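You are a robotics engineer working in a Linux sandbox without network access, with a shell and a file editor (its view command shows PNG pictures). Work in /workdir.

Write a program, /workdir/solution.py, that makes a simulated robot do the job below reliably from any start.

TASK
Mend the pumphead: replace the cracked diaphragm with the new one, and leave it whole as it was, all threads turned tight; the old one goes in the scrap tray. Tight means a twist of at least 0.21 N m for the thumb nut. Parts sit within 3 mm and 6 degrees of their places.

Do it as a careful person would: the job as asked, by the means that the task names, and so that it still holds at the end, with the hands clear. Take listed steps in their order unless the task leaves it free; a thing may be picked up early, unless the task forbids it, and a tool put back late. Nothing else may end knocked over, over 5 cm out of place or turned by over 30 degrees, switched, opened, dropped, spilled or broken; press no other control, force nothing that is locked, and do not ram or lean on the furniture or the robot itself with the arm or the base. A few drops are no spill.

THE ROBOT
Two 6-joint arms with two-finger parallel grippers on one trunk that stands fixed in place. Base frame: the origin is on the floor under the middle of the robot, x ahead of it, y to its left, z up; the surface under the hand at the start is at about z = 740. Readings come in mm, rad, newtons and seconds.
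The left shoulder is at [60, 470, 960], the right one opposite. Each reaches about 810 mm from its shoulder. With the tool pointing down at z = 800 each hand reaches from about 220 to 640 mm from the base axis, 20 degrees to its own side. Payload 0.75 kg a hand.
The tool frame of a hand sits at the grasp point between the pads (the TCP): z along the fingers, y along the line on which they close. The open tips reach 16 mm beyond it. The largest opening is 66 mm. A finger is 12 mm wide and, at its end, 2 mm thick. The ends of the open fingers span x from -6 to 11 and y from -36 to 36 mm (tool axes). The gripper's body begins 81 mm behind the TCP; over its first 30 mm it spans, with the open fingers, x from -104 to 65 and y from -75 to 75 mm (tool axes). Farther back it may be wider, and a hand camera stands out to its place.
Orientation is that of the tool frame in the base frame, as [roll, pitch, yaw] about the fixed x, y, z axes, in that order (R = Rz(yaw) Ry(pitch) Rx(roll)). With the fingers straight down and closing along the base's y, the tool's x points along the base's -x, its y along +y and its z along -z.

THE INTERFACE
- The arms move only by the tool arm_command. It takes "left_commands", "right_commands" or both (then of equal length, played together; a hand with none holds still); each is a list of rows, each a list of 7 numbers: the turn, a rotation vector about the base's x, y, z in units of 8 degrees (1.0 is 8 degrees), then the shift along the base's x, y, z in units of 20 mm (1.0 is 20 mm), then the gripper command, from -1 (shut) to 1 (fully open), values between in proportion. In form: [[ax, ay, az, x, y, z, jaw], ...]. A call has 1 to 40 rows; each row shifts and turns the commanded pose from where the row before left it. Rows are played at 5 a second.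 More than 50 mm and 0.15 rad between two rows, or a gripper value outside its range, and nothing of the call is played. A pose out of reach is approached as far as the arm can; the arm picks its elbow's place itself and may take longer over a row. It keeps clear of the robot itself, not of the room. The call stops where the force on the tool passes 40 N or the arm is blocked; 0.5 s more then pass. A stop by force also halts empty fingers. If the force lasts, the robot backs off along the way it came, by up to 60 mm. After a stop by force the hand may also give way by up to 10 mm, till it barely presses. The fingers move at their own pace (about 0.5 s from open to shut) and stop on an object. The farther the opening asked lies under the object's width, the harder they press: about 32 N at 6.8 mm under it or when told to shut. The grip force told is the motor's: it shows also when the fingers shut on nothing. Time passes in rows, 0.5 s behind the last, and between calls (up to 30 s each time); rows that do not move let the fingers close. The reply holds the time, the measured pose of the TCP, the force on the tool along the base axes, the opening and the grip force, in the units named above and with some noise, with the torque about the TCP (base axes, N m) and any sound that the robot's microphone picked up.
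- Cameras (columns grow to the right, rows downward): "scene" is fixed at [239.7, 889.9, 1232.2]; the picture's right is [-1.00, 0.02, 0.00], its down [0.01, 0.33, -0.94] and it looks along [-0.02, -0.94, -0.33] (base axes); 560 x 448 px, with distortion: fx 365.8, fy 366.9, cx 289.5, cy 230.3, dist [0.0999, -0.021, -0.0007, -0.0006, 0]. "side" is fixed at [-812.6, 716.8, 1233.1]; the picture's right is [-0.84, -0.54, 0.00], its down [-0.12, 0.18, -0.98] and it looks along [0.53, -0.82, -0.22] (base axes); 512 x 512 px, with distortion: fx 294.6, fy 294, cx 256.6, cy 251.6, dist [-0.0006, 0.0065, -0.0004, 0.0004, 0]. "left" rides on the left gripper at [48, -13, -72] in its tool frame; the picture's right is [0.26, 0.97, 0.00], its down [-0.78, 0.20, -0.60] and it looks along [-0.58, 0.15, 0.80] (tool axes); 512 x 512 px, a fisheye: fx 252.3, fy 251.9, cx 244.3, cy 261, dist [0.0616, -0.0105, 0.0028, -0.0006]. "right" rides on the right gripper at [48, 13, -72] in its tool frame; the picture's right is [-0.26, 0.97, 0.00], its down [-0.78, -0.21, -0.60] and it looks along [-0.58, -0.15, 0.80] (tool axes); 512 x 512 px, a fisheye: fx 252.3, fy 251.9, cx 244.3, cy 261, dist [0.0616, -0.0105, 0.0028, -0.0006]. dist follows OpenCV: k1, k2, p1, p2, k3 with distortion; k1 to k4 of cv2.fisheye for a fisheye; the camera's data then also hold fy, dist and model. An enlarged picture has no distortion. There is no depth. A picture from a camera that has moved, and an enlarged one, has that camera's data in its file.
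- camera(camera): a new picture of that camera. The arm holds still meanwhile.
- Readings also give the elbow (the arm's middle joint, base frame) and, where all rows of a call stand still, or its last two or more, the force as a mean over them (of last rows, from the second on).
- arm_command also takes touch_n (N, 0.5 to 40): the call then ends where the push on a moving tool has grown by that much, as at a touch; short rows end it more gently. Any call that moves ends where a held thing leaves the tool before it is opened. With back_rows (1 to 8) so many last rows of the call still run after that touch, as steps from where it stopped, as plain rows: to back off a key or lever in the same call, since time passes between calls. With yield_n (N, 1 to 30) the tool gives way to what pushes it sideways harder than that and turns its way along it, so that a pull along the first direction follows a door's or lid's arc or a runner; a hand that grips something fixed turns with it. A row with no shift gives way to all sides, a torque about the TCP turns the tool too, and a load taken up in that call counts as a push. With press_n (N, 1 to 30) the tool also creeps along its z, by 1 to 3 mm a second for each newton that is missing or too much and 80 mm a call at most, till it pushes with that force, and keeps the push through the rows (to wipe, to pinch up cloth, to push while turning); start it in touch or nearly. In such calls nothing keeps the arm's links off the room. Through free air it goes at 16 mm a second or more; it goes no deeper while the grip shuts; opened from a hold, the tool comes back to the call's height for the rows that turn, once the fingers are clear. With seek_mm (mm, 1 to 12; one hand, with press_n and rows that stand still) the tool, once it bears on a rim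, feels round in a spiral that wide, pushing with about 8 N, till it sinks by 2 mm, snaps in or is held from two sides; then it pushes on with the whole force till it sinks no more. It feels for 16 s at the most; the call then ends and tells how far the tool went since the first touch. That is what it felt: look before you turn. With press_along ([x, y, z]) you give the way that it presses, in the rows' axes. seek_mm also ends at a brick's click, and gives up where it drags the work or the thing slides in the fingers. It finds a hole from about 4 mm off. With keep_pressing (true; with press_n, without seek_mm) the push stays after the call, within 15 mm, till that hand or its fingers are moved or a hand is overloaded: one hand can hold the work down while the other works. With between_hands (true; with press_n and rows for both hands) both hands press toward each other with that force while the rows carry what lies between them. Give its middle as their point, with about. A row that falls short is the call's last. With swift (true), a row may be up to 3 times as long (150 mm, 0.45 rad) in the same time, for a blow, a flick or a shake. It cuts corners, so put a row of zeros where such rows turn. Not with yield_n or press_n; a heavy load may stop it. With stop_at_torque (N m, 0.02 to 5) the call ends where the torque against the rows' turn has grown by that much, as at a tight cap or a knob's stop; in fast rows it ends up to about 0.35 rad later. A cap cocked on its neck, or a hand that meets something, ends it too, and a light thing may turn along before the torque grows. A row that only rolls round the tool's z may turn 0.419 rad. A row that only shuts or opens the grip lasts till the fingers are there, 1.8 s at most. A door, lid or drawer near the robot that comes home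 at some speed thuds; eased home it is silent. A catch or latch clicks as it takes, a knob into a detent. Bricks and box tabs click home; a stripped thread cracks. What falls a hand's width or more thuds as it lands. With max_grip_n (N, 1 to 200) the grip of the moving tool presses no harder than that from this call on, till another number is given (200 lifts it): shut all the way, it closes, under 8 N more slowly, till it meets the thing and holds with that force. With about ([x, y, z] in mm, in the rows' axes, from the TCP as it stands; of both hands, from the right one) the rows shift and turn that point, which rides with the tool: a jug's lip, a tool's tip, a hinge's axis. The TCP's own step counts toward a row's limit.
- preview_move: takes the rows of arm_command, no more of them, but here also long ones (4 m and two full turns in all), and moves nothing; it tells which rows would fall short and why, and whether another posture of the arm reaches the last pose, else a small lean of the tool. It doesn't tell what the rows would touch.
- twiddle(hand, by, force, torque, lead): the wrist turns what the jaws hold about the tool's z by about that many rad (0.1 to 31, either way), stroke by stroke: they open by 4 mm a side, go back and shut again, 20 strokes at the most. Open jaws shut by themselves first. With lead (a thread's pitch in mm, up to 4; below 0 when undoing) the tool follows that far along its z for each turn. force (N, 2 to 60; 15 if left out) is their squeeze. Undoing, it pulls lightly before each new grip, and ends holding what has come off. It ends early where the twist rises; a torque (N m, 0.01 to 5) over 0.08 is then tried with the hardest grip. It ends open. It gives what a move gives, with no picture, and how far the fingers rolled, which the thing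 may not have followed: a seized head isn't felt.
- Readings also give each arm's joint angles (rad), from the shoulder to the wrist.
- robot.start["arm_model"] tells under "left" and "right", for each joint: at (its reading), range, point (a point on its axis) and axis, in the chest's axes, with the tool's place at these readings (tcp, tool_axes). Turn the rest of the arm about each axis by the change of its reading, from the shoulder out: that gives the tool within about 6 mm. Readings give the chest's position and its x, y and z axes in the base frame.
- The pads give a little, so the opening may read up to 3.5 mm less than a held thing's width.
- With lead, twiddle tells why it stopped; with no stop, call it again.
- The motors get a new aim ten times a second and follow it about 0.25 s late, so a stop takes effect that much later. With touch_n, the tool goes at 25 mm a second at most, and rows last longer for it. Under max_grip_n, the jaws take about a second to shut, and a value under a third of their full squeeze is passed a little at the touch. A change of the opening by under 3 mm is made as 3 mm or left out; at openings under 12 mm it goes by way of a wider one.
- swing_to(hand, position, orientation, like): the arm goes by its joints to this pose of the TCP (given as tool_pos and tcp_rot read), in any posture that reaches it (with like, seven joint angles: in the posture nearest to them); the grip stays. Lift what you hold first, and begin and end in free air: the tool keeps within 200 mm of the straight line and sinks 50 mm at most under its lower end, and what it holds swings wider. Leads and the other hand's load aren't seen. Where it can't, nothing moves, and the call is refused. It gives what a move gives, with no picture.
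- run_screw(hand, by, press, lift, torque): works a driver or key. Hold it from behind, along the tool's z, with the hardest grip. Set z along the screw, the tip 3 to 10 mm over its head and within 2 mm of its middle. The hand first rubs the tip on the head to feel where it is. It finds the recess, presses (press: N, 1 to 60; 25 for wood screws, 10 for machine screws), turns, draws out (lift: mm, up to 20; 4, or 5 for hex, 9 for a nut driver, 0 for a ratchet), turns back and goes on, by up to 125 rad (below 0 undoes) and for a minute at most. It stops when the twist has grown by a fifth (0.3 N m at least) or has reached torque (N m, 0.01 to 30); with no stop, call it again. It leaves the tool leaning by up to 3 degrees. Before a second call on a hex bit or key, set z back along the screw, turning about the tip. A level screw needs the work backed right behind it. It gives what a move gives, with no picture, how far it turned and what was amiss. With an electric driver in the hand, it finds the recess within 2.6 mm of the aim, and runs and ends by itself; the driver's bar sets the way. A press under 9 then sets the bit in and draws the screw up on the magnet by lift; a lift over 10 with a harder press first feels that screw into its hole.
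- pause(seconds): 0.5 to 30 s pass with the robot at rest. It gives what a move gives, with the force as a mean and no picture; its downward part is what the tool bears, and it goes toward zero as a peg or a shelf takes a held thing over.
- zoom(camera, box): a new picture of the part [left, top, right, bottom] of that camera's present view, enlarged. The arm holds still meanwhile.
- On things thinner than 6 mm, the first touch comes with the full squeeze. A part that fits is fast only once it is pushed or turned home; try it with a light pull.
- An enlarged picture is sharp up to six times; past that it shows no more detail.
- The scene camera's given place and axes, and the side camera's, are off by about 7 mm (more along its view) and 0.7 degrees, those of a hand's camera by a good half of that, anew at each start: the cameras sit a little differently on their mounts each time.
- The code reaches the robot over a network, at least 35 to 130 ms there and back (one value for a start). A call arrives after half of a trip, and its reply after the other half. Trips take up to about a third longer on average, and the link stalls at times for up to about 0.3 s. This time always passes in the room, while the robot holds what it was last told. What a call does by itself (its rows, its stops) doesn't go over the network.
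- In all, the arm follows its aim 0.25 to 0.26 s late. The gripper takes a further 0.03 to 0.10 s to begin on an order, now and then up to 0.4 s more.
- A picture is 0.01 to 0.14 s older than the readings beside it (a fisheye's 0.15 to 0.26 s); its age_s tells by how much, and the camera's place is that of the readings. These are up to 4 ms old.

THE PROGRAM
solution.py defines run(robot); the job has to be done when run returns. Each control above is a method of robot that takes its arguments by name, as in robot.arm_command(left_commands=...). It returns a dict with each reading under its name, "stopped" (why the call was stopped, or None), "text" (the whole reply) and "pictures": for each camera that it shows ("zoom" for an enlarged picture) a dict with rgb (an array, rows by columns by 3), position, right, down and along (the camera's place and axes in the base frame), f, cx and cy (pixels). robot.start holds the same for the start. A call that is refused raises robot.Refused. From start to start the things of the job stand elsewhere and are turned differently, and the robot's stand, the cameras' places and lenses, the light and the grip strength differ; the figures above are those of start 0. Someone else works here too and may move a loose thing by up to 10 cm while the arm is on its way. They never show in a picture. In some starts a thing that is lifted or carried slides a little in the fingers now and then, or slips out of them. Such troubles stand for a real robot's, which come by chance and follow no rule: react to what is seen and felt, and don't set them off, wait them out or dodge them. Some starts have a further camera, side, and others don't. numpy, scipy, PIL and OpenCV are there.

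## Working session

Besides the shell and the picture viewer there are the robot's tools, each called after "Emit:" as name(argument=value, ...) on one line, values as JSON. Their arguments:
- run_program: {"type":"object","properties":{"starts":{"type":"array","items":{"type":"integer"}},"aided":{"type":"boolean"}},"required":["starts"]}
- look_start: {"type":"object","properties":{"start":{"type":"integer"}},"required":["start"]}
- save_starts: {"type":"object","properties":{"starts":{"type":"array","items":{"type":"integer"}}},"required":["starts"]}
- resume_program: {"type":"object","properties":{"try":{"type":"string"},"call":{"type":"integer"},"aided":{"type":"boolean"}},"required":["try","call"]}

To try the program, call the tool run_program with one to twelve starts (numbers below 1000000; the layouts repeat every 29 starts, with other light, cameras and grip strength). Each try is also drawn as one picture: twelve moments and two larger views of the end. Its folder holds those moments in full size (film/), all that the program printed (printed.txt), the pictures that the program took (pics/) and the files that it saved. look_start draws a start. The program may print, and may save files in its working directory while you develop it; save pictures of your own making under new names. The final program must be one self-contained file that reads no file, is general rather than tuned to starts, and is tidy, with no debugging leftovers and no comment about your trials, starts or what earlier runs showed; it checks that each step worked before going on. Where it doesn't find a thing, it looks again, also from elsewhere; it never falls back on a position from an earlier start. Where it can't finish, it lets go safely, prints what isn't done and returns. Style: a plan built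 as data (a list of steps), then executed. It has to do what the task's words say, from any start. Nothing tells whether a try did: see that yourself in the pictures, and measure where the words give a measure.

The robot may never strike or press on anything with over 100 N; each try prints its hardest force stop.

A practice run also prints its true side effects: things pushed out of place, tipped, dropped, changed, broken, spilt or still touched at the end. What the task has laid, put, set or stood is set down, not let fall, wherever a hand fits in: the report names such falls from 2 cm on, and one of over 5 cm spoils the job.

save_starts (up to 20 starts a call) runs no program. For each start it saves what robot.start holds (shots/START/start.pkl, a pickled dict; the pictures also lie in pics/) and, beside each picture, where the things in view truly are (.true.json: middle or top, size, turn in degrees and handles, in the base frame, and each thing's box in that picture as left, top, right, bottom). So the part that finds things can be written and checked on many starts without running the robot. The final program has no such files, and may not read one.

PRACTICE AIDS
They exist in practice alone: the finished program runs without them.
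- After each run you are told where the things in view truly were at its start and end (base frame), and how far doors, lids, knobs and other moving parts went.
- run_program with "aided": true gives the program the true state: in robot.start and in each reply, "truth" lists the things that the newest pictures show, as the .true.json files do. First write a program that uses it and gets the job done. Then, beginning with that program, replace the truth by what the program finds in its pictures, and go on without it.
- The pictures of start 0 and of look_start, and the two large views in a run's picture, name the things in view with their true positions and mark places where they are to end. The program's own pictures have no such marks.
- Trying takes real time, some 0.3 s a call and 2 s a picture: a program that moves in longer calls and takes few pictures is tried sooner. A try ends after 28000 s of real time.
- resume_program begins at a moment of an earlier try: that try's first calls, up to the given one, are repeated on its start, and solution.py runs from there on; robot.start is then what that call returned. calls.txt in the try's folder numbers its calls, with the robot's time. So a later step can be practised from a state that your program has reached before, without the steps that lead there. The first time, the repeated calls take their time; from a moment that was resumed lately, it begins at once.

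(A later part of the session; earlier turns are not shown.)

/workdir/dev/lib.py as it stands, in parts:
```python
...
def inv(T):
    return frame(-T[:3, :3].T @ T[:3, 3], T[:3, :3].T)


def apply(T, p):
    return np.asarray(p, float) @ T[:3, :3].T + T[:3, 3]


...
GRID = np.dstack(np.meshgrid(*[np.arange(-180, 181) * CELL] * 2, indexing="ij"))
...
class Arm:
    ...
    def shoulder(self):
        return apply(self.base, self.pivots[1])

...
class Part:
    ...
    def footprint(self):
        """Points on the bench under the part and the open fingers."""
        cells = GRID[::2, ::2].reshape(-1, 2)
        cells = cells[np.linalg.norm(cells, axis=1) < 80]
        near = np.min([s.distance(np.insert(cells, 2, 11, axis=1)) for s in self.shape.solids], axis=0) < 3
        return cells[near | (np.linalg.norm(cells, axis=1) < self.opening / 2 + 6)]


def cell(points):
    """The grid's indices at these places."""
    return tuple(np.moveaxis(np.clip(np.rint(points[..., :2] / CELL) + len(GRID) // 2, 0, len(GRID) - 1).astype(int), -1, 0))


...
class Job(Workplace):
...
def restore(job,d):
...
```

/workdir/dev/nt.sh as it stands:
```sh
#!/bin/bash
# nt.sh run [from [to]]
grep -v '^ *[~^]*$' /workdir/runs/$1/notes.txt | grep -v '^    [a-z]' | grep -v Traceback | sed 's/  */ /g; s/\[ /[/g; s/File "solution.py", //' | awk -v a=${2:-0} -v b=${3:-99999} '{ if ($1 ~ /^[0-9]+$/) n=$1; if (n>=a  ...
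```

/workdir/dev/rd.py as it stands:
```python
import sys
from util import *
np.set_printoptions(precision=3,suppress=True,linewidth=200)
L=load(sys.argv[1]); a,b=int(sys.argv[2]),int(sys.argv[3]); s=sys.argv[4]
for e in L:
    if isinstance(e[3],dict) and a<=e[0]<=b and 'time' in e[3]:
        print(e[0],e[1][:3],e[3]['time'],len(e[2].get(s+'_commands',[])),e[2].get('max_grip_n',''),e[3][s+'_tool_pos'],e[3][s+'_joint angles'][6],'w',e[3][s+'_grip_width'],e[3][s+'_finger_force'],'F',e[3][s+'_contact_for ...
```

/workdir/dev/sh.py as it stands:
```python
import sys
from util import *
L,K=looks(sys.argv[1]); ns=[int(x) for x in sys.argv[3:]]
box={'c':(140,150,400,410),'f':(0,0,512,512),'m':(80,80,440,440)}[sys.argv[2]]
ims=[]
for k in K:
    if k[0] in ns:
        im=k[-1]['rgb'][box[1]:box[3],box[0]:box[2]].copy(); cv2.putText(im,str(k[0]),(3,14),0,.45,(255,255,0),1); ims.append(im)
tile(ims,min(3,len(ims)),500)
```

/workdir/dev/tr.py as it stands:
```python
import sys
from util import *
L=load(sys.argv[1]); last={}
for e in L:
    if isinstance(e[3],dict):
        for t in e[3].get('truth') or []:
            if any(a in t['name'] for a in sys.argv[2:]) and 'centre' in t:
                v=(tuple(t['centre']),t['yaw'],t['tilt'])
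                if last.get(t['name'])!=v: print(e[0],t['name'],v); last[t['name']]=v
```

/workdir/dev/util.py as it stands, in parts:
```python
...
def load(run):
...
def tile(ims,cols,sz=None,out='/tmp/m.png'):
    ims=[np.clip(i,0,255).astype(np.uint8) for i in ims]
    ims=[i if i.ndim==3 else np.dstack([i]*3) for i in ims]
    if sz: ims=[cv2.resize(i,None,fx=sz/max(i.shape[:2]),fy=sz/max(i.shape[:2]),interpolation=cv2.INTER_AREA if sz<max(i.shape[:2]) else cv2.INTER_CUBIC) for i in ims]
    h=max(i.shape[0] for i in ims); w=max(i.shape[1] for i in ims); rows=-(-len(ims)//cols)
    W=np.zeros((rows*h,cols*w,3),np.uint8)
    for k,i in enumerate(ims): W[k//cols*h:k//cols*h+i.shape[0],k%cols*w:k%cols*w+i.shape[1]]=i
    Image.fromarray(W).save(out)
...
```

Emit:
run_program(starts=[0,1,3,4,5,8], aided=true)

```text
start 0: the program ran to its end; ended at 1381 s after 881 calls; force stops 0; side effects: none; picture: runs/022_start0/film.png
truly, at the start (base frame, mm): new diaphragm middle [480.0, 184.0, 752.0], turned -29.0 degrees; valve plate middle [482.0, -80.0, 844.0], turned -90.0 degrees; head cover middle [482.0, -80.0, 862.0], turned -90.0 degrees; thumb nut middle [482.0, -41.0, 878.0], turned -90.0 degrees; thumb nut middle [482.0, -119.0, 878.0], turned -90.0 degrees; scrap tray top [492.0, -315.0, 744.0], turned 90.0 degrees; spares block middle [482.0, 90.0, 748.0], turned -90.0 degrees; spare pump middle [482.0, -120.0, 810.0], turned -90.0 degrees; blue lead middle [409.0, 273.0, 743.0]; blue plug middle [503.0, 249.0, 746.0], turned 90.0 degrees; blue plug middle [503.0, 296.0, 746.0], turned 90.0 degrees; scrap tray middle [492.0, -315.0, 752.0], turned -90.0 degrees; blue lead middle [409.0, 368.0, 743.0]; blue plug middle [503.0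, 344.0, 746.0], turned 90.0 degrees
truly, at the end (base frame, mm): new diaphragm middle [480.0, -79.0, 833.0], turned 105.0 degrees; valve plate middle [480.0, -79.0, 844.0], turned -90.0 degrees; head cover middle [481.0, -79.0, 862.0], turned -90.0 degrees; thumb nut middle [480.0, -41.0, 878.0], turned -27.0 degrees; thumb nut middle [480.0, -119.0, 878.0], turned -129.0 degrees; cracked diaphragm middle [493.0, -315.0, 756.0], turned -90.0 degrees; scrap tray top [492.0, -315.0, 744.0], turned 90.0 degrees; blue lead middle [409.0, 368.0, 743.0]; cold pack middle [452.0, -490.0, 748.0], turned -95.0 degrees; blue lead middle [409.0, 273.0, 743.0]; blue plug middle [503.0, 391.0, 746.0], turned 90.0 degrees; blue plug middle [503.0, 438.0, 746.0], turned 90.0 degrees; scrap tray middle [492.0, -315.0, 752.0], turned -90.0 degrees; blue plug middle [503.0, 344.0, 746.0], turned 90.0 degrees; blue plug middle [503.0, 296.0, 746.0], turned 90.0 degrees; blue plug middle [503.0, 249.0, 746.0], turned 90.0 degrees
truly, parts that move: brown mailer left inner wall turns from 90 (shut) to 0 (open) degrees: 0 at the start, 0 to 0 on the way, 0 at the end; brown mailer left wall top turns from 90 (shut) to 0 (open) degrees: 0 at the start, 0 to 0 on the way, 0 at the end; brown mailer left front ear turns from 90 (shut) to 0 (open) degrees: -0 at the start, -0 to -0 on the way, -0 at the end; brown mailer left outer wall turns from 90 (shut) to 0 (open) degrees: -0 at the start, -0 to -0 on the way, -0 at the end
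Trouble while trying to screw on the inlet nut: stopped in row 6 (right hand): the held thing left the tool; the commanded pose is now the measured one.
DONE

start 1: the program ran to its end; ended at 523 s after 316 calls; force stops 0; side effects: dp plate is still touched; picture: runs/022_start1/film.png
truly, at the start (base frame, mm): new diaphragm middle [273.0, 304.0, 752.0], turned 156.0 degrees; valve plate middle [332.0, 20.0, 844.0], turned -90.0 degrees; head cover middle [332.0, 20.0, 862.0], turned -90.0 degrees; thumb nut middle [332.0, 59.0, 878.0], turned -90.0 degrees; thumb nut middle [332.0, -19.0, 878.0], turned -90.0 degrees; scrap tray top [342.0, -215.0, 744.0], turned 90.0 degrees; spare pump middle [332.0, -20.0, 810.0], turned -90.0 degrees; scrap tray middle [342.0, -215.0, 752.0], turned -90.0 degrees; spares block middle [332.0, 190.0, 748.0], turned -90.0 degrees; leaflet middle [597.0, 117.0, 873.0], turned -103.0 degrees; blue plug middle [353.0, 349.0, 746.0], turned 90.0 degrees; blue lead middle [259.0, 373.0, 743.0]; cold pack middle [302.0, -390.0, 748.0], turned -95.0 degrees; sample case middle [412.0, -390.0, 749.0], turned -86.0 degrees; blue plug middle [353.0, 396.0, 746.0], turned 90.0 degrees
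truly, at the end (base frame, mm): new diaphragm middle [273.0, 304.0, 752.0], turned 156.0 degrees; valve plate middle [327.0, 400.0, 1011.0], turned -14.0 degrees; head cover middle [403.0, 270.0, 748.0], turned -30.0 degrees; thumb nut middle [431.0, 108.0, 748.0], turned 155.0 degrees; thumb nut middle [453.0, -127.0, 748.0], turned 171.0 degrees; cracked diaphragm middle [332.0, 20.0, 833.0], turned -90.0 degrees; scrap tray top [342.0, -215.0, 744.0], turned 90.0 degrees; blue plug middle [353.0, 396.0, 746.0], turned 90.0 degrees; cold pack middle [302.0, -390.0, 748.0], turned -95.0 degrees; blue plug middle [353.0, 444.0, 746.0], turned 90.0 degrees; blue plug middle [353.0, 349.0, 746.0], turned 90.0 degrees; sample case middle [412.0, -390.0, 749.0], turned -86.0 degrees; blue lead middle [259.0, 373.0, 743.0]; blue plug middle [353.0, 491.0, 746.0], turned 90.0 degrees; blue lead middle [259.0, 468.0, 743.0]; brown mailer left inner wall middle [319.0, -506.0, 741.0], turned to 0.0 degrees (shut 90.0, open 0.0)
truly, parts that move: brown mailer left inner wall turns from 90 (shut) to 0 (open) degrees: 0 at the start, 0 to 0 on the way, 0 at the end; brown mailer left wall top turns from 90 (shut) to 0 (open) degrees: 0 at the start, 0 to 0 on the way, 0 at the end; brown mailer left outer wall turns from 90 (shut) to 0 (open) degrees: -0 at the start, -0 to -0 on the way, -0 at the end; brown mailer left back ear turns from 90 (shut) to 0 (open) degrees: 0 at the start, 0 to 0 on the way, 0 at the end; brown mailer left front ear turns from 90 (shut) to 0 (open) degrees: -0 at the start, -0 to -0 on the way, -0 at the end
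Trouble while trying to lift off the valve plate: there is no room for the valve plate.
Trouble while trying to lift off the valve plate: there is no room for the valve plate.
Trouble while trying to lift off the valve plate: there is no room for the valve plate.
GAVE UP lift off valve plate

start 3: the program ran to its end; ended at 1191 s after 705 calls; force stops 0; side effects: dp nut0 is still touched; picture: runs/022_start3/film.png
truly, at the start (base frame, mm): new diaphragm middle [329.0, 176.0, 753.0], turned -49.0 degrees; valve plate middle [432.0, 70.0, 844.0], turned -90.0 degrees; head cover middle [432.0, 70.0, 862.0], turned -90.0 degrees; thumb nut middle [432.0, 109.0, 878.0], turned -90.0 degrees; thumb nut middle [432.0, 31.0, 878.0], turned -90.0 degrees; scrap tray top [442.0, -165.0, 744.0], turned 90.0 degrees; spare pump middle [432.0, 30.0, 810.0], turned -90.0 degrees; scrap tray middle [442.0, -165.0, 752.0], turned -90.0 degrees; spares block middle [408.0, 190.0, 748.0], turned -80.0 degrees; cold pack middle [402.0, -340.0, 748.0], turned -95.0 degrees
truly, at the end (base frame, mm): new diaphragm middle [466.0, 72.0, 833.0], turned 29.0 degrees; valve plate middle [467.0, 71.0, 844.0], turned -105.0 degrees; head cover middle [466.0, 71.0, 862.0], turned -105.0 degrees; thumb nut middle [476.0, 109.0, 878.0], turned -25.0 degrees; thumb nut middle [323.0, 58.0, 748.0], turned 46.0 degrees; cracked diaphragm middle [442.0, -166.0, 756.0], turned -90.0 degrees; scrap tray top [442.0, -165.0, 744.0], turned 90.0 degrees; spare pump middle [456.0, 33.0, 810.0], turned -104.0 degrees; spares block middle [408.0, 190.0, 748.0], turned -80.0 degrees; leaflet middle [711.0, 60.0, 873.0], turned -71.0 degrees; cold pack middle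 [402.0, -340.0, 748.0], turned -95.0 degrees; brown mailer left inner wall middle [420.0, -456.0, 741.0], turned to 0.0 degrees (shut 90.0, open 0.0); brown mailer left wall top middle [420.0, -490.0, 741.0], turned to 0.0 degrees (shut 90.0, open 0.0); blue plug middle [453.0, 400.0, 746.0], turned 90.0 degrees; brown mailer left front ear middle [331.0, -534.0, 741.0], turned to -0.0 degrees (shut 90.0, open 0.0); scrap tray middle [442.0, -165.0, 752.0], turned -90.0 degrees
truly, parts that move: brown mailer left inner wall turns from 90 (shut) to 0 (open) degrees: 0 at the start, 0 to 0 on the way, 0 at the end; brown mailer left wall top turns from 90 (shut) to 0 (open) degrees: 0 at the start, 0 to 0 on the way, 0 at the end; brown mailer left front ear turns from 90 (shut) to 0 (open) degrees: -0 at the start, -0 to -0 on the way, -0 at the end; brown mailer left outer wall turns from 90 (shut) to 0 (open) degrees: -0 at the start, -0 to -0 on the way, -0 at the end; brown mailer left back ear turns from 90 (shut) to 0 (open) degrees: 0 at the start, 0 to 0 on the way, 0 at the end
Trouble while trying to scrap the cracked diaphragm: the cracked diaphragm is not where it was.
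Trouble while trying to screw on the inlet nut: stopped in row 8 (left hand): the held thing left the tool; the commanded pose is now the measured one.
Trouble while trying to screw on the inlet nut: stopped in row 10 (left hand): the held thing left the tool; the commanded pose is now the measured one.
Trouble while trying to screw on the inlet nut: stopped in row 9 (left hand): the held thing left the tool; the commanded pose is now the measured one.
GAVE UP screw on inlet nut

start 4: the program ran to its end; ended at 766 s after 465 calls; force stops 0; side effects: dp old is still touched; picture: runs/022_start4/film.png
truly, at the start (base frame, mm): new diaphragm middle [315.0, 222.0, 752.0], turned 144.0 degrees; valve plate middle [432.0, 120.0, 844.0], turned -90.0 degrees; head cover middle [432.0, 120.0, 862.0], turned -90.0 degrees; thumb nut middle [432.0, 159.0, 878.0], turned -90.0 degrees; thumb nut middle [432.0, 81.0, 878.0], turned -90.0 degrees; scrap tray top [442.0, -115.0, 744.0], turned 90.0 degrees; spares block middle [432.0, 290.0, 748.0], turned -90.0 degrees; spare pump middle [432.0, 80.0, 810.0], turned -90.0 degrees; blue plug middle [453.0, 450.0, 746.0], turned 90.0 degrees; blue lead middle [358.0, 473.0, 743.0]; scrap tray middle [442.0, -115.0, 752.0], turned -90.0 degrees; blue plug middle [453.0, 496.0, 746.0], turned 90.0 degrees; leaflet middle [706.0, 226.0, 873.0], turned -93.0 degrees; blue plug middle [453.0, 545.0, 746.0], turned 90.0 degrees; cold pack middle [402.0, -290.0, 748.0], turned -95.0 degrees; blue lead middle [358.0, 568.0, 743.0]
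truly, at the end (base frame, mm): new diaphragm middle [315.0, 222.0, 752.0], turned 144.0 degrees; valve plate middle [314.0, -32.0, 750.0], turned -90.0 degrees; head cover middle [354.0, 377.0, 748.0], turned -180.0 degrees; thumb nut middle [536.0, 207.0, 748.0], turned -149.0 degrees; thumb nut middle [323.0, 78.0, 748.0], turned -171.0 degrees; cracked diaphragm middle [544.0, 357.0, 770.0], turned -90.0 degrees; scrap tray top [442.0, -115.0, 744.0], turned 90.0 degrees; spares block middle [432.0, 290.0, 748.0], turned -90.0 degrees; blue plug middle [453.0, 450.0, 746.0], turned 90.0 degrees; blue plug middle [453.0, 496.0, 746.0], turned 90.0 degrees; leaflet middle [706.0, 226.0, 873.0], turned -93.0 degrees; blue plug middle [453.0, 545.0, 746.0], turned 90.0 degrees; blue lead middle [358.0, 473.0, 743.0]; blue plug middle [453.0, 591.0, 746.0], turned 90.0 degrees; blue lead middle [358.0, 568.0, 743.0]; spare pump middle [432.0, 80.0, 810.0], turned -90.0 degrees
truly, parts that move: brown mailer left front ear turns from 90 (shut) to 0 (open) degrees: -0 at the start, -0 to -0 on the way, -0 at the end; brown mailer left inner wall turns from 90 (shut) to 0 (open) degrees: 0 at the start, 0 to 0 on the way, 0 at the end; brown mailer left wall top turns from 90 (shut) to 0 (open) degrees: 0 at the start, 0 to 0 on the way, 0 at the end; brown mailer left outer wall turns from 90 (shut) to 0 (open) degrees: -0 at the start, -0 to -0 on the way, -0 at the end; brown mailer left back ear turns from 90 (shut) to 0 (open) degrees: 0 at the start, 0 to 0 on the way, 0 at the end; brown mailer front wall turns from 90 (shut) to 0 (open) degrees: 0 at the start, 0 to 0 on the way, 0 at the end
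Trouble while trying to scrap the cracked diaphragm: there is no room for the cracked diaphragm.
Trouble while trying to scrap the cracked diaphragm: there is no room for the cracked diaphragm.
Trouble while trying to scrap the cracked diaphragm: there is no room for the cracked diaphragm.
GAVE UP scrap cracked diaphragm

start 5: the program ran to its end; ended at 978 s after 626 calls; force stops 3, the hardest at 48 N; side effects: none; picture: runs/022_start5/film.png
truly, at the start (base frame, mm): new diaphragm middle [327.0, -30.0, 752.0], turned -83.0 degrees; valve plate middle [432.0, -80.0, 844.0], turned -90.0 degrees; head cover middle [432.0, -80.0, 862.0], turned -90.0 degrees; thumb nut middle [432.0, -41.0, 878.0], turned -90.0 degrees; thumb nut middle [432.0, -119.0, 878.0], turned -90.0 degrees; scrap tray top [442.0, -315.0, 744.0], turned 90.0 degrees; spare pump middle [432.0, -120.0, 810.0], turned -90.0 degrees; spares block middle [432.0, 90.0, 748.0], turned -90.0 degrees; scrap tray middle [442.0, -315.0, 752.0], turned -90.0 degrees; blue plug middle [453.0, 249.0, 746.0], turned 90.0 degrees; blue lead middle [359.0, 273.0, 743.0]; cold pack middle [402.0, -490.0, 748.0], turned -95.0 degrees; blue plug middle [453.0, 296.0, 746.0], turned 90.0 degrees; sample case middle [512.0, -490.0, 749.0], turned -86.0 degrees; blue plug middle [453.0, 344.0, 746.0], turned 90.0 degrees; blue lead middle [359.0, 368.0, 743.0]
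truly, at the end (base frame, mm): new diaphragm middle [432.0, -79.0, 833.0], turned -99.0 degrees; valve plate middle [431.0, -79.0, 844.0], turned -90.0 degrees; head cover middle [432.0, -79.0, 862.0], turned -90.0 degrees; thumb nut middle [327.0, -206.0, 748.0], turned 180.0 degrees; thumb nut middle [325.0, -128.0, 748.0], turned 103.0 degrees; cracked diaphragm middle [443.0, -315.0, 756.0], turned -90.0 degrees; scrap tray top [442.0, -315.0, 744.0], turned 90.0 degrees; spare pump middle [431.0, -120.0, 810.0], turned -90.0 degrees; scrap tray middle [442.0, -315.0, 752.0], turned -90.0 degrees; blue lead middle [359.0, 368.0, 743.0]; cold pack middle [402.0, -490.0, 748.0], turned -95.0 degrees; blue plug middle [453.0, 391.0, 746.0], turned 90.0 degrees; blue plug middle [453.0, 438.0, 746.0], turned 90.0 degrees; spares block middle [432.0, 90.0, 748.0], turned -90.0 degrees; blue plug middle [453.0, 344.0, 746.0], turned 90.0 degrees; blue lead middle [359.0, 273.0, 743.0]
truly, parts that move: brown mailer left inner wall turns from 90 (shut) to 0 (open) degrees: 0 at the start, 0 to 0 on the way, 0 at the end; brown mailer left wall top turns from 90 (shut) to 0 (open) degrees: 0 at the start, 0 to 0 on the way, 0 at the end; brown mailer left front ear turns from 90 (shut) to 0 (open) degrees: -0 at the start, -0 to -0 on the way, -0 at the end
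Trouble while trying to unscrew the inlet nut: stopped in row 3 (right hand): the held thing left the tool; the commanded pose is now the measured one.
Trouble while trying to screw on the inlet nut: stopped in row 3 (right hand): the force on the tool passed its limit at 40 N (the readings are from after the stop); the commanded pose is now the measured one.
Trouble while trying to screw on the inlet nut: stopped in row 3 (right hand): the force on the tool passed its limit at 48 N (the readings are from after the stop); the commanded pose is now the measured one.
Trouble while trying to screw on the inlet nut: stopped in row 3 (right hand): the force on the tool passed its limit at 40 N (the readings are from after the stop); the commanded pose is now the measured one.
GAVE UP screw on inlet nut

start 8: the program ran to its end; ended at 1239 s after 747 calls; force stops 0; side effects: none; picture: runs/022_start8/film.png
truly, at the start (base frame, mm): new diaphragm middle [324.0, -96.0, 752.0], turned -101.0 degrees; valve plate middle [432.0, -30.0, 844.0], turned -90.0 degrees; head cover middle [432.0, -30.0, 862.0], turned -90.0 degrees; thumb nut middle [432.0, 9.0, 878.0], turned -90.0 degrees; thumb nut middle [432.0, -69.0, 878.0], turned -90.0 degrees; scrap tray top [442.0, -265.0, 744.0], turned 90.0 degrees; spare pump middle [432.0, -70.0, 810.0], turned -90.0 degrees; spares block middle [432.0, 140.0, 748.0], turned -90.0 degrees; scrap tray middle [442.0, -265.0, 752.0], turned -90.0 degrees; blue plug middle [453.0, 299.0, 746.0], turned 90.0 degrees; leaflet middle [678.0, -34.0, 873.0], turned -90.0 degrees; blue lead middle [359.0, 323.0, 743.0]; blue plug middle [453.0, 346.0, 746.0], turned 90.0 degrees; cold pack middle [402.0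, -440.0, 748.0], turned -95.0 degrees
truly, at the end (base frame, mm): valve plate middle [432.0, -29.0, 844.0], turned -90.0 degrees; head cover middle [432.0, -29.0, 862.0], turned -90.0 degrees; thumb nut middle [432.0, 9.0, 878.0], turned -69.0 degrees; thumb nut middle [432.0, -69.0, 878.0], turned -28.0 degrees; cracked diaphragm middle [443.0, -265.0, 756.0], turned -75.0 degrees; scrap tray top [442.0, -265.0, 744.0], turned 90.0 degrees; blue lead middle [359.0, 418.0, 743.0]; cold pack middle [402.0, -440.0, 748.0], turned -95.0 degrees; blue lead middle [359.0, 323.0, 743.0]; blue plug middle [453.0, 394.0, 746.0], turned 90.0 degrees; blue plug middle [453.0, 441.0, 746.0], turned 90.0 degrees; blue plug middle [453.0, 346.0, 746.0], turned 90.0 degrees; blue plug middle [453.0, 488.0, 746.0], turned 90.0 degrees; blue plug middle [453.0, 299.0, 746.0], turned 90.0 degrees; scrap tray middle [442.0, -265.0, 752.0], turned -90.0 degrees; sample case middle [512.0, -440.0, 749.0], turned -86.0 degrees
truly, parts that move: brown mailer left inner wall turns from 90 (shut) to 0 (open) degrees: 0 at the start, 0 to 0 on the way, 0 at the end; brown mailer left wall top turns from 90 (shut) to 0 (open) degrees: 0 at the start, 0 to 0 on the way, 0 at the end; brown mailer left front ear turns from 90 (shut) to 0 (open) degrees: -0 at the start, -0 to -0 on the way, -0 at the end; brown mailer left outer wall turns from 90 (shut) to 0 (open) degrees: -0 at the start, -0 to -0 on the way, -0 at the end; brown mailer left lid wing turns from 90 (shut) to 0 (open) degrees: 0 at the start, 0 to 0 on the way, 0 at the end; brown mailer left back ear turns from 90 (shut) to 0 (open) degrees: 0 at the start, 0 to 0 on the way, 0 at the end
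DONE
```

```bash
cd /workdir/dev; n=$(grep "STEP 9" ../runs/022_start5/notes.txt | cut -d' ' -f1); W=140 ./nt.sh 022_start5 $n $((n+26)); python3 rd.py 022_start5 $((n+8)) $((n+22)) right | cut -c1-130; echo; python3 tr.py 022_start3 "spare pump" | head; grep -E "===|>>" ../runs/022_start3/notes.txt | cut -c1-120
```

```text
565 sight head cover 0.93 126 [-0.14 0.49 114.4 ] 0.06 true [0 1 122] y-90 t0
565 === STEP 9 screw on inlet nut 855 29
565 choose inlet nut 0.06 ('right', np.float64(5.72728773124927e-06), np.float64(0.028928395542900536))
569 sight inlet nut 0.92 80 [-105.06 -127.22 -2.12] 0.77 true [-105 -126 8] y180 t0 [-107 -48 8] y103 t0
572 sight inlet nut 0.74 67 [-105.8 -127.48 -0.85] 0.95 true [-105 -126 8] y180 t0 [-107 -48 8] y103 t0
578 >> arm_command {} stopped in row 3 (right hand): the force on the tool passed its limit at 40 N (the readings are from after the stop); 
 line 817, in settle
 line 753, in follow
 line 741, in send
 line 729, in play
<run_path>.Trouble: stopped in row 3 (right hand): the force on the tool passed its limit at 40 N (the readings are from after the stop); th
587 check pump 0.8 334 [-0.55 0.51 -1.16 0.03 0.5 0.44]
587 choose inlet nut 0.07 ('right', np.float64(7.143182815269534e-06), np.float64(0.03254122674685282))
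591 sight inlet nut 0.93 81 [-105.24 -127.18 -2.25] 1.4 true [-105 -126 8] y180 t0 [-107 -48 8] y103 t0
573 arm 884.0 4  [328.4, -206.7, 774.2] -0.033 w 52.6 0.0 F [-0.6, -0.1, -0.8] [-0.08, 0.08, -0.02]
574 arm 885.3 3 200 [328.8, -206.4, 774.3] -0.033 w 43.4 0.1 F [-0.2, -0.3, 0.1] [-0.05, 0.12, -0.04]
575 arm 886.5 3  [328.3, -206.8, 774.3] -0.037 w 43.4 0.0 F [0.1, 0.5, -1.4] [-0.1, 0.12, -0.04]
576 arm 889.3 10  [330.7, -205.6, 771.2] -0.028 w 43.4 0.1 F [-12.2, -11.8, 12.6] [2.11, -2.12, -0.01]
577 arm 890.6 3  [331.2, -205.2, 770.3] -0.028 w 43.4 0.1 F [-14.0, -14.4, 17.8] [2.68, -2.74, 0.03]
578 arm 891.7 3  [330.9, -205.3, 770.5] -0.028 w 43.4 0.1 F [-6.5, -5.2, 5.8] [1.57, -1.63, 0.02]
579 arm 897.8 27  [333.4, -201.8, 835.1] -0.024 w 43.4 0.1 F [-0.7, 0.3, -1.6] [0.16, -0.12, 0.01]
580 arm 900.6 11  [335.7, -199.6, 995.0] -0.016 w 43.4 0.0 F [1.0, 1.6, 1.1] [-0.14, 0.11, -0.02]
581 swi 901.9 0  [332.0, -399.2, 1025.3] 0.002 w 43.4 0.0 F [4.6, 1.0, -0.1] [0.02, -0.19, 0.0]
582 arm 903.1 0  [331.6, -399.0, 1025.0] 0.002 w 43.4 0.2 F [5.5, 0.1, -0.5] [0.02, -0.17, 0.03]
583 swi 903.9 0  [331.4, -399.1, 1024.9] 0.002 w 43.4 0.0 F [4.2, 1.7, 1.1] [0.0, -0.19, 0.01]
584 arm 908.6 21  [434.7, -81.2, 1003.5] -0.016 w 43.4 0.1 F [0.8, 1.2, 0.4] [-0.12, 0.04, -0.02]
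585 arm 910.0 3 200 [434.9, -81.1, 999.9] -0.016 w 65.5 0.0 F [6.3, 6.2, 1.8] [-0.09, 0.11, 0.03]
586 pau 911.1 0  [434.8, -81.1, 999.8] -0.016 w 65.5 0.1 F [5.9, 6.2, 2.2] [-0.07, 0.13, 0.03]

0 spare pump ((432.0, 30.0, 810.0), -90.0, 0)
676 spare pump ((447.0, 33.0, 810.0), -99.0, 0)
705 spare pump ((456.0, 33.0, 810.0), -104.0, 0)
0 === STEP 0 look over bench 0 0
62 === STEP 1 unscrew outlet nut 118 20
172 === STEP 2 unscrew inlet nut 307 22
272 === STEP 3 lift off head cover 466 24
306 === STEP 4 lift off valve plate 510 25
345 === STEP 5 scrap cracked diaphragm 562 26
415 === STEP 6 put in new diaphragm 651 30
461 === STEP 7 put back valve plate 709 32
506 === STEP 8 put back head cover 771 33
543 === STEP 9 screw on inlet nut 821 34
560   >> arm_command {} stopped in row 8 (left hand): the held thing left the tool; the commanded pose is now the measur
676   >> arm_command {} stopped in row 10 (left hand): the held thing left the tool; the commanded pose is now the measu
705   >> arm_command {} stopped in row 9 (left hand): the held thing left the tool; the commanded pose is now the measur
```

```bash
cd /workdir/dev; W=165 ./nt.sh 022_start3 543 705 | grep -v "^ line" | sed 's/np.float64//g' | sed 's/\[-109 -12 8\] y46 t0//' | awk 'NR<28 || NR>56'; python3 tr.py 022_start3 "head cover" | tail -8
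```

```text
543 sight head cover 0.92 101 [-0.22 0.48 114.01] 0.13 true [0 0 122] y-90 t0
543 === STEP 9 screw on inlet nut 821 34
543 choose inlet nut 0.85 ('left', (4.436338000413295e-06), (-0.4247077180154869))
547 sight inlet nut 0.7 63 [-118.91 -91.22 -0.42] 0.48 true [-118 -92 8] y178 t0 
550 sight inlet nut 0.75 67 [-118.67 -91.33 -0.71] 0.62 true [-118 -92 8] y178 t0 
560 >> arm_command {} stopped in row 8 (left hand): the held thing left the tool; the commanded pose is now the measured one []
<run_path>.Trouble: stopped in row 8 (left hand): the held thing left the tool; the commanded pose is now the measured one
570 check pump 0.87 413 [-0.36 -0.42 0.05 0.15 0.2 -0.11]
575 seen inlet nut 0.92 68 [-108.9 -11.44 -1.44] 1.37
575 seen inlet nut 0.86 64 [-116.96 -91.45 -2.63] 1.09
578 again inlet nut 0.93 55 [-108.37 -11.52 -1.68] 0.48
578 again inlet nut 0.89 66 [-116.33 -91.1 -3.54] 1.22
578 choose inlet nut 0.83 ('left', (0.0), (-0.414582163846113))
584 sight inlet nut 0.72 64 [-117.06 -90.73 -1.47] 1.29 true [-117 -92 8] y176 t0 
587 sight inlet nut 0.73 65 [-117.17 -90.29 -0.62] 0.73 true [-117 -92 8] y176 t0 
598 held inlet nut 0.52 0.93 64 [0.07 -0.65 -0.06 0.31 0.09 -0. ] at [-116.17 -91.84 20.37] 0.62 true [-116 -93 30] y175 t1 
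602 held inlet nut 0.84 0.85 56 at [-0.1 39.65 147.89] 0.61 true [0 40 156] y19 t1 
606 held inlet nut 0.36 0.88 61 [-0.01 -0.64 0.4 1.22 -0.1 0. ] at [0.57 38.37 139.07] 1.87 true [0 39 147] y17 t0 
606 stand [0. 0. 0.] [-0.22 -0.08 5.1 ] [0.45 -0.58 1.57] [-5.3, 6.0, -2.3]
608 turned 0.07 [-0.3, 0.6, -6.5]
610 held inlet nut 0.94 0.94 65 at [0.77 39.01 137.15] 2.03 true [0 39 145] y56 t0 
614 sight inlet nut 0.94 63 [0.61 38.79 136.99] 1.81 true [0 39 145] y50 t0 
614 pull 4.85 -0.17 [4.8, -4.4, -2.8]
619 sight inlet nut 0.88 77 [-0. 39.11 136.48] 0.07 true [0 39 145] y49 t0 
624 ran 6.48 0.08 8.0
628 sight inlet nut 0.95 83 [-0.19 39.12 135.35] 0.24 true [0 39 144] y89 t0 
631 ran 5.35 0.01 10.36
532 head cover ((431.0, 71.0, 880.0), -90.0, 0)
533 head cover ((431.0, 71.0, 876.0), -90.0, 0)
534 head cover ((431.0, 71.0, 868.0), -90.0, 0)
535 head cover ((431.0, 71.0, 864.0), -90.0, 0)
536 head cover ((431.0, 71.0, 862.0), -90.0, 0)
537 head cover ((432.0, 70.0, 862.0), -90.0, 0)
676 head cover ((453.0, 72.0, 862.0), -99.0, 0)
705 head cover ((466.0, 71.0, 862.0), -105.0, 0)
```

```bash
cd /workdir/dev; W=140 ./nt.sh 022_start3 660 705 | sed 's/np.float64//g; s/true.*//' ; python3 rd.py 022_start3 669 678 left | cut -c1-130; python3 - <<'E'
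from util import *
L=load('022_start3')
for e in L:
    if e[0] in (674,675,676) and isinstance(e[3],dict): print(e[0],e[2]['left_commands'][0],{k:v for k,v in e[2].items() if 'comm' not in k})
E
```

```text
660 ran 2.3 0.04 10.42
664 sight inlet nut 0.87 77 [-0. 39.03 131.08] 0.21 
669 ran 1.08 0.07 13.01
673 sight inlet nut 0.94 85 [-0.03 38.99 130.19] 0.22 
676 >> arm_command {} stopped in row 10 (left hand): the held thing left the tool; the commanded pose is now the measured one []
 line 1439, in screw_on
 line 831, in roll_to
 line 828, in roll
 line 729, in play
<run_path>.Trouble: stopped in row 10 (left hand): the held thing left the tool; the commanded pose is now the measured one
686 check pump 0.78 536 [20.59 1.46 -0.16 0.03 0.18 -8.69]
690 sight inlet nut 0.96 86 [26.12 40.88 129.34] 0.15 
693 sight inlet nut 0.94 81 [26.28 40.47 129.84] 0.0 
699 sight inlet nut 0.81 68 [26.42 40.54 130.44] 0.24 
705 >> arm_command {} stopped in row 9 (left hand): the held thing left the tool; the commanded pose is now the measured one []
 line 1439, in screw_on
 line 831, in roll_to
 line 828, in roll
 line 729, in play
<run_path>.Trouble: stopped in row 9 (left hand): the held thing left the tool; the commanded pose is now the measured one
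669 arm 1127.0 16  [429.9, 103.7, 893.3] -2.786 w 29.2 4.7 F [-1.5, 1.5, 0.3] [-0.07, -0.06, 0.07]
670 arm 1128.4 3 200 [430.0, 103.3, 893.6] -2.803 w 43.2 0.0 F [2.5, -2.7, -0.9] [0.1, 0.02, -0.01]
671 arm 1132.3 16  [430.6, 102.6, 894.2] 2.794 w 43.2 0.0 F [5.3, -5.8, -1.0] [0.1, 0.04, 0.01]
672 pau 1133.3 0  [430.7, 102.6, 894.2] 2.796 w 43.2 0.0 F [5.1, -3.9, -0.6] [0.14, 0.08, -0.05]
674 arm 1134.8 3  [429.4, 103.0, 893.4] 2.803 w 43.2 0.1 F [-2.2, 2.6, -1.9] [-0.03, -0.15, -0.02]
675 arm 1136.8 3 6 [429.9, 102.5, 893.8] 2.803 w 29.6 5.1 F [1.6, -1.7, 0.0] [-0.03, -0.11, -0.05]
676 arm 1140.5 16  [436.9, 111.6, 900.4] -0.571 w 0.0 20.4 F [-1.5, 2.4, -1.1] [-0.18, -0.04, 0.01]
677 arm 1142.2 3 200 [433.4, 110.5, 900.0] -0.569 w 11.2 0.0 F [-1.8, -0.4, 4.2] [0.05, 0.03, 0.05]
678 arm 1145.9 15  [437.2, 106.9, 949.8] -0.569 w 12.0 0.0 F [1.9, -2.5, 0.7] [0.07, 0.16, 0.0]
674 [0.12653087103578997, 0.1234087696635443, -0.004858297006776512, -0.1217762721823675, 0.12912983671339617, -0.5451555663510191, 0.303030303030303] {}
675 [0.0, 0.0, 0.0, 0.0, 0.0, 0.0, -1.0] {'max_grip_n': 6}
676 [0.11881936842463782, -0.17090090698184063, -2.4968489212097396, 0.0, 0.0, 0.0, -1.0] {}
```

```bash
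cd /workdir/dev; cat > mp.py <<'E'
import sys,pickle,types
from util import *
import lib
from lib import *
def job_of(run,step):
    st=pickle.load(open(f'/workdir/runs/{run}/state{step}.pkl','rb'))
    job=Job(types.SimpleNamespace(start=st['start'],Refused=KeyError)); restore(job,st); return job
def draw(job,extra=()):
    im=np.dstack([job.bare*150+40]*3).astype(np.uint8); im[job.heights>0]=(40,40,110)
    for a,c in zip(job.arms,((255,120,0),(0,160,255))):
        r=np.linalg.norm(GRID-a.shoulder[:2],axis=2); im[np.abs(r-592)<1.5]=c
    x=apply(inv(job.arms[0].base),np.insert(GRID,2,0,axis=2))[...,0]; im[np.abs(x-188)<1.3]=(255,0,255)
    for p in job.parts.values():
        if p.place is not None: im[cell(apply(p.place,np.insert(p.footprint(),2,11,axis=1)))]=(255,0,0)
    for p,T in extra: im[cell(apply(T,np.insert(p.footprint(),2,11,axis=1)))]=(0,140,0)
    return im[::-1,::-1][70:290]
if __name__=='__main__':
    tile([draw(job_of(*a.split(':'))) for a in sys.argv[1:]],2,720)
E
python3 mp.py 022_start1:4 022_start4:5 022_start3:6 022_start5:6
```

```text
(no output)
```

View /tmp/m.png

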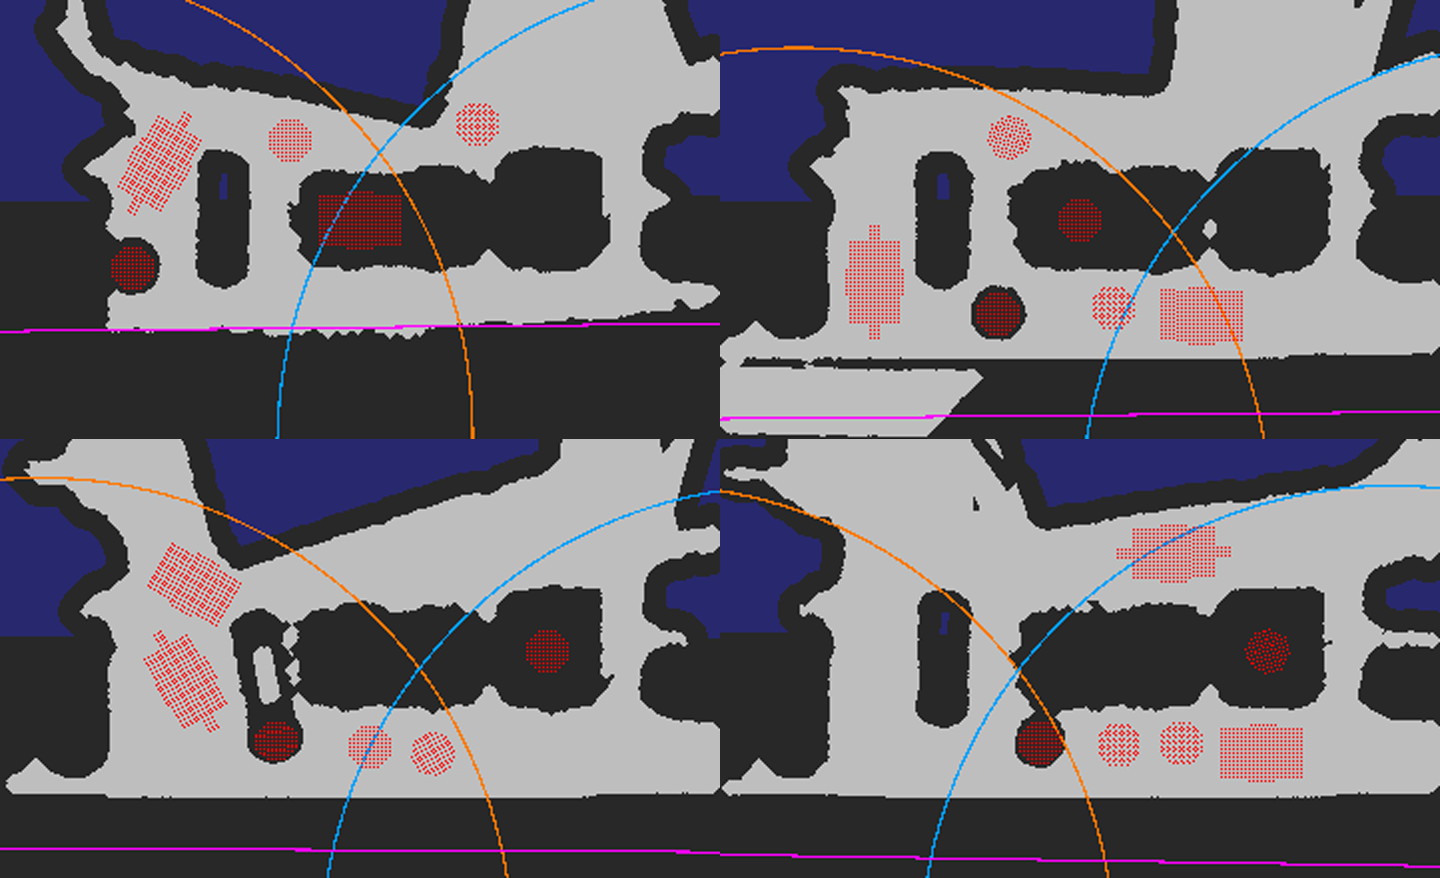

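```bash
cd /workdir/dev; W=130 ./nt.sh 022_start3 345 415 | grep -E "sight|spot|again|choose" | sed 's/np.float64//g'; for s in 0 3 5 8; do echo S$s; grep -E " peck | after |binds| tight| stand " ../runs/022_start$s/notes.txt | sed 's/  */ /g; s/\[ /[/g' | awk '{print}' | cut -c1-75 | paste -sd'|' | sed 's/before//g; s/\] \[[^|]*|/]|/g'; done
```

```text
345 sight valve plate 1.0 170 [93.86 207.88 0.32] 0.28 true [93 207 10] y-120 t0
353 again scrap tray 0.91 161 [10.26 -235.74 -1.66] 0.7
353 choose cracked diaphragm 20.65 ('right', (27.999999999999996), (-2.3524342927062722))
357 sight cracked diaphragm 0.0 0 [-0. -0. 81.] 0.0 true [0 0 93] y-90 t0
 line 1059, in sight
377 again scrap tray 0.91 160 [10.65 -235.98 -1.61] 1.35
377 choose cracked diaphragm 20.44 ('right', (28.000000000000078), (-2.3775805228230364))
381 sight cracked diaphragm 0.92 76 [-0.29 0.34 81.04] 0.04 true [0 0 93] y-90 t0
384 sight cracked diaphragm 0.83 90 [-0.57 0.28 80.58] 0.23 true [0 0 93] y-90 t0
394 sight cracked diaphragm 0.85 74 [-0.3 0.85 81.65] 0.11 true [0 1 94] y-90 t0
415 sight cracked diaphragm 1.0 114 [10.82 -236.03 5.18] 0.14 true [10 -236 16] y-90 t0
415 choose new diaphragm 1.23 ('left', (3.818191820832846e-06), (1.579768330724864))
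S0
487 peck new diaphragm 0  [-0.79 -1.07 13.29]|492 after 11 [0.72 -0.08 2.56]|496 peck new diaphragm 1  [0.27 1.42 18.6 ]|502 after 16 [0.62 0.11 -0.62]|529 peck valve plate 0  [-1.53 -1.42 47.2 ]|532 after 3.5 [0.14 -0.76 44.66]|536 peck valve plate 1  [-0.46 -0.29 50.78]|539 after 3.5 [0.94 0.65 45.97]|543 peck valve plate 2  [-0.73 -0.5 50.19]|546 after 3.5 [-0.07 -0.04 44.68]|550 peck valve plate 3  [-1.24 -0.82 48.69]|553 after 3.5 [0.39 0.69 45.07]|557 peck valve plate 4  [0.13 0.24 52.57]|560 after 3.5 [0.34 0.54 41.38]|564 peck valve plate 5  [-0.71 -1.39 47.59]|572 after 26 [1.25 1.17 25.78]|573 peck valve plate 1  [0.01 0.06 28.37]|580 after 21 [1.1 1.16 9.08]|581 peck valve plate 1  [0.96 0.98 14.98]|587 after 16 [1.32 1.51 1.37]|617 peck head cover 0  [-2. -0.38 29.82]|625 after 26 [0.82 0.37 3.92]|626 peck head cover 1  [-0.07 0.38 7.84]|631 after 11 [0.8 0.6 0.22]|658 stand [0. 0. 0.]|760 tight [0.05 0.21 0.31 0.35 0.34] 45.72|788 stand [0. 0. 0.]|875 tight [0.09 0.19 0.34 0.29 0.38] 49.1
S3
444 peck new diaphragm 0  [-1.16 2.28 9.81]|447 after 3.5 [1.25 -0.08 9.42]|451 peck new diaphragm 1  [-0.03 0.78 12.87]|457 after 16 [0.57 -0.96 -0.08]|489 peck valve plate 0  [0.14 1.1 52.75]|502 after 51 [0.29 -0.83 -0.15]|530 peck head cover 0  [-0.1 0.31 28.81]|539 after 31 [0.08 -0.01 -0.24]|606 stand [0. 0. 0.] [-0.22 -0.08 5.1 ] [0.45 -0.58 1.57] [-5.3, 6.0, -2.3]
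S5
453 peck new diaphragm 0  [-0.7 -0.14 14.16]|459 after 16 [-0.17 0.15 -0.7 ]|494 peck valve plate 0  [0.13 0.11 49.75]|500 after 16 [-0.64 -1.09 32.53]|501 peck valve plate 1  [-0.48 -0.85 34.96]|504 after 3.5 [-0.22 -0.81 33.1 ]|505 peck valve plate 2  [-0.37 -0.62 33.64]|508 after 3.5 [-0.17 -0.05 32.32]|509 peck valve plate 3  [-0.58 -0.92 33.04]|520 after 41 [0.18 0.31 -0.43]|552 peck head cover 0  [1.35 0.44 29.96]|561 after 31 [-0.02 0.18 -0.08]|578 >> arm_command {} stopped in row 3 (right hand): the force on the tool |<run_path>.Trouble: stopped in row 3 (right hand): the force on the tool pa|599 >> arm_command {} stopped in row 3 (right hand): the force on the tool |<run_path>.Trouble: stopped in row 3 (right hand): the force on the tool pa|626 >> arm_command {} stopped in row 3 (right hand): the force on the tool |<run_path>.Trouble: stopped in row 3 (right hand): the force on the tool pa
S8
404 peck new diaphragm 0  [-0.01 -0.85 13.52]|410 after 16 [1.3 -1.75 -0.83]|445 peck valve plate 0  [-0.02 -1.63 49.45]|456 after 41 [0.46 0.8 7.61]|457 peck valve plate 1  [0.76 0.6 12.69]|463 after 16 [0.29 0.8 -0.32]|498 peck head cover 0  [0.13 -0.65 31.12]|501 after 3.5 [0.03 0.01 25.66]|505 peck head cover 1  [0.07 -2.01 28.35]|513 after 26 [0.44 0.23 4.36]|514 peck head cover 1  [-0.12 -0.17 4.9 ]|519 after 11 [0.17 0.46 1.05]|552 stand [0. 0. 0.]|640 tight [0.09 0.24 0.37 0.45] 47.35|670 stand [0. 0. 0.]|741 tight [0.12 0.18 0.28 0.26 0.25 0.32 0.33 0.37] 35.25
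```

```bash
cd /workdir/dev; python3 sh.py 022_start3 f 357 381 384; python3 rd.py 022_start3 353 357 right | cut -c1-110;  python3 rd.py 022_start3 377 381 right | cut -c1-110
```

```text
354 arm 599.5 24  [432.7, 61.7, 899.0] 2.395 w 66.0 0.0 F [4.5, 5.4, 0.2] [0.08, 0.03, -0.02]
355 arm 600.9 3 200 [432.7, 61.5, 896.7] 2.395 w 34.0 0.1 F [8.2, 9.8, 1.5] [-0.13, 0.09, 0.07]
356 pau 602.0 0  [432.6, 61.5, 896.7] 2.395 w 34.0 0.1 F [8.1, 8.7, 1.1] [-0.11, 0.06, 0.06]
378 arm 643.5 24  [427.4, 64.3, 900.9] 2.421 w 66.0 0.0 F [5.8, 7.6, -0.6] [-0.05, -0.02, 0.01]
379 arm 644.9 3 200 [426.9, 64.1, 898.3] 2.419 w 34.0 0.0 F [4.2, 6.2, -1.5] [0.0, -0.05, -0.06]
380 pau 646.0 0  [426.9, 64.1, 898.7] 2.419 w 34.0 0.1 F [5.0, 6.0, -1.7] [0.0, -0.05, -0.02]
```

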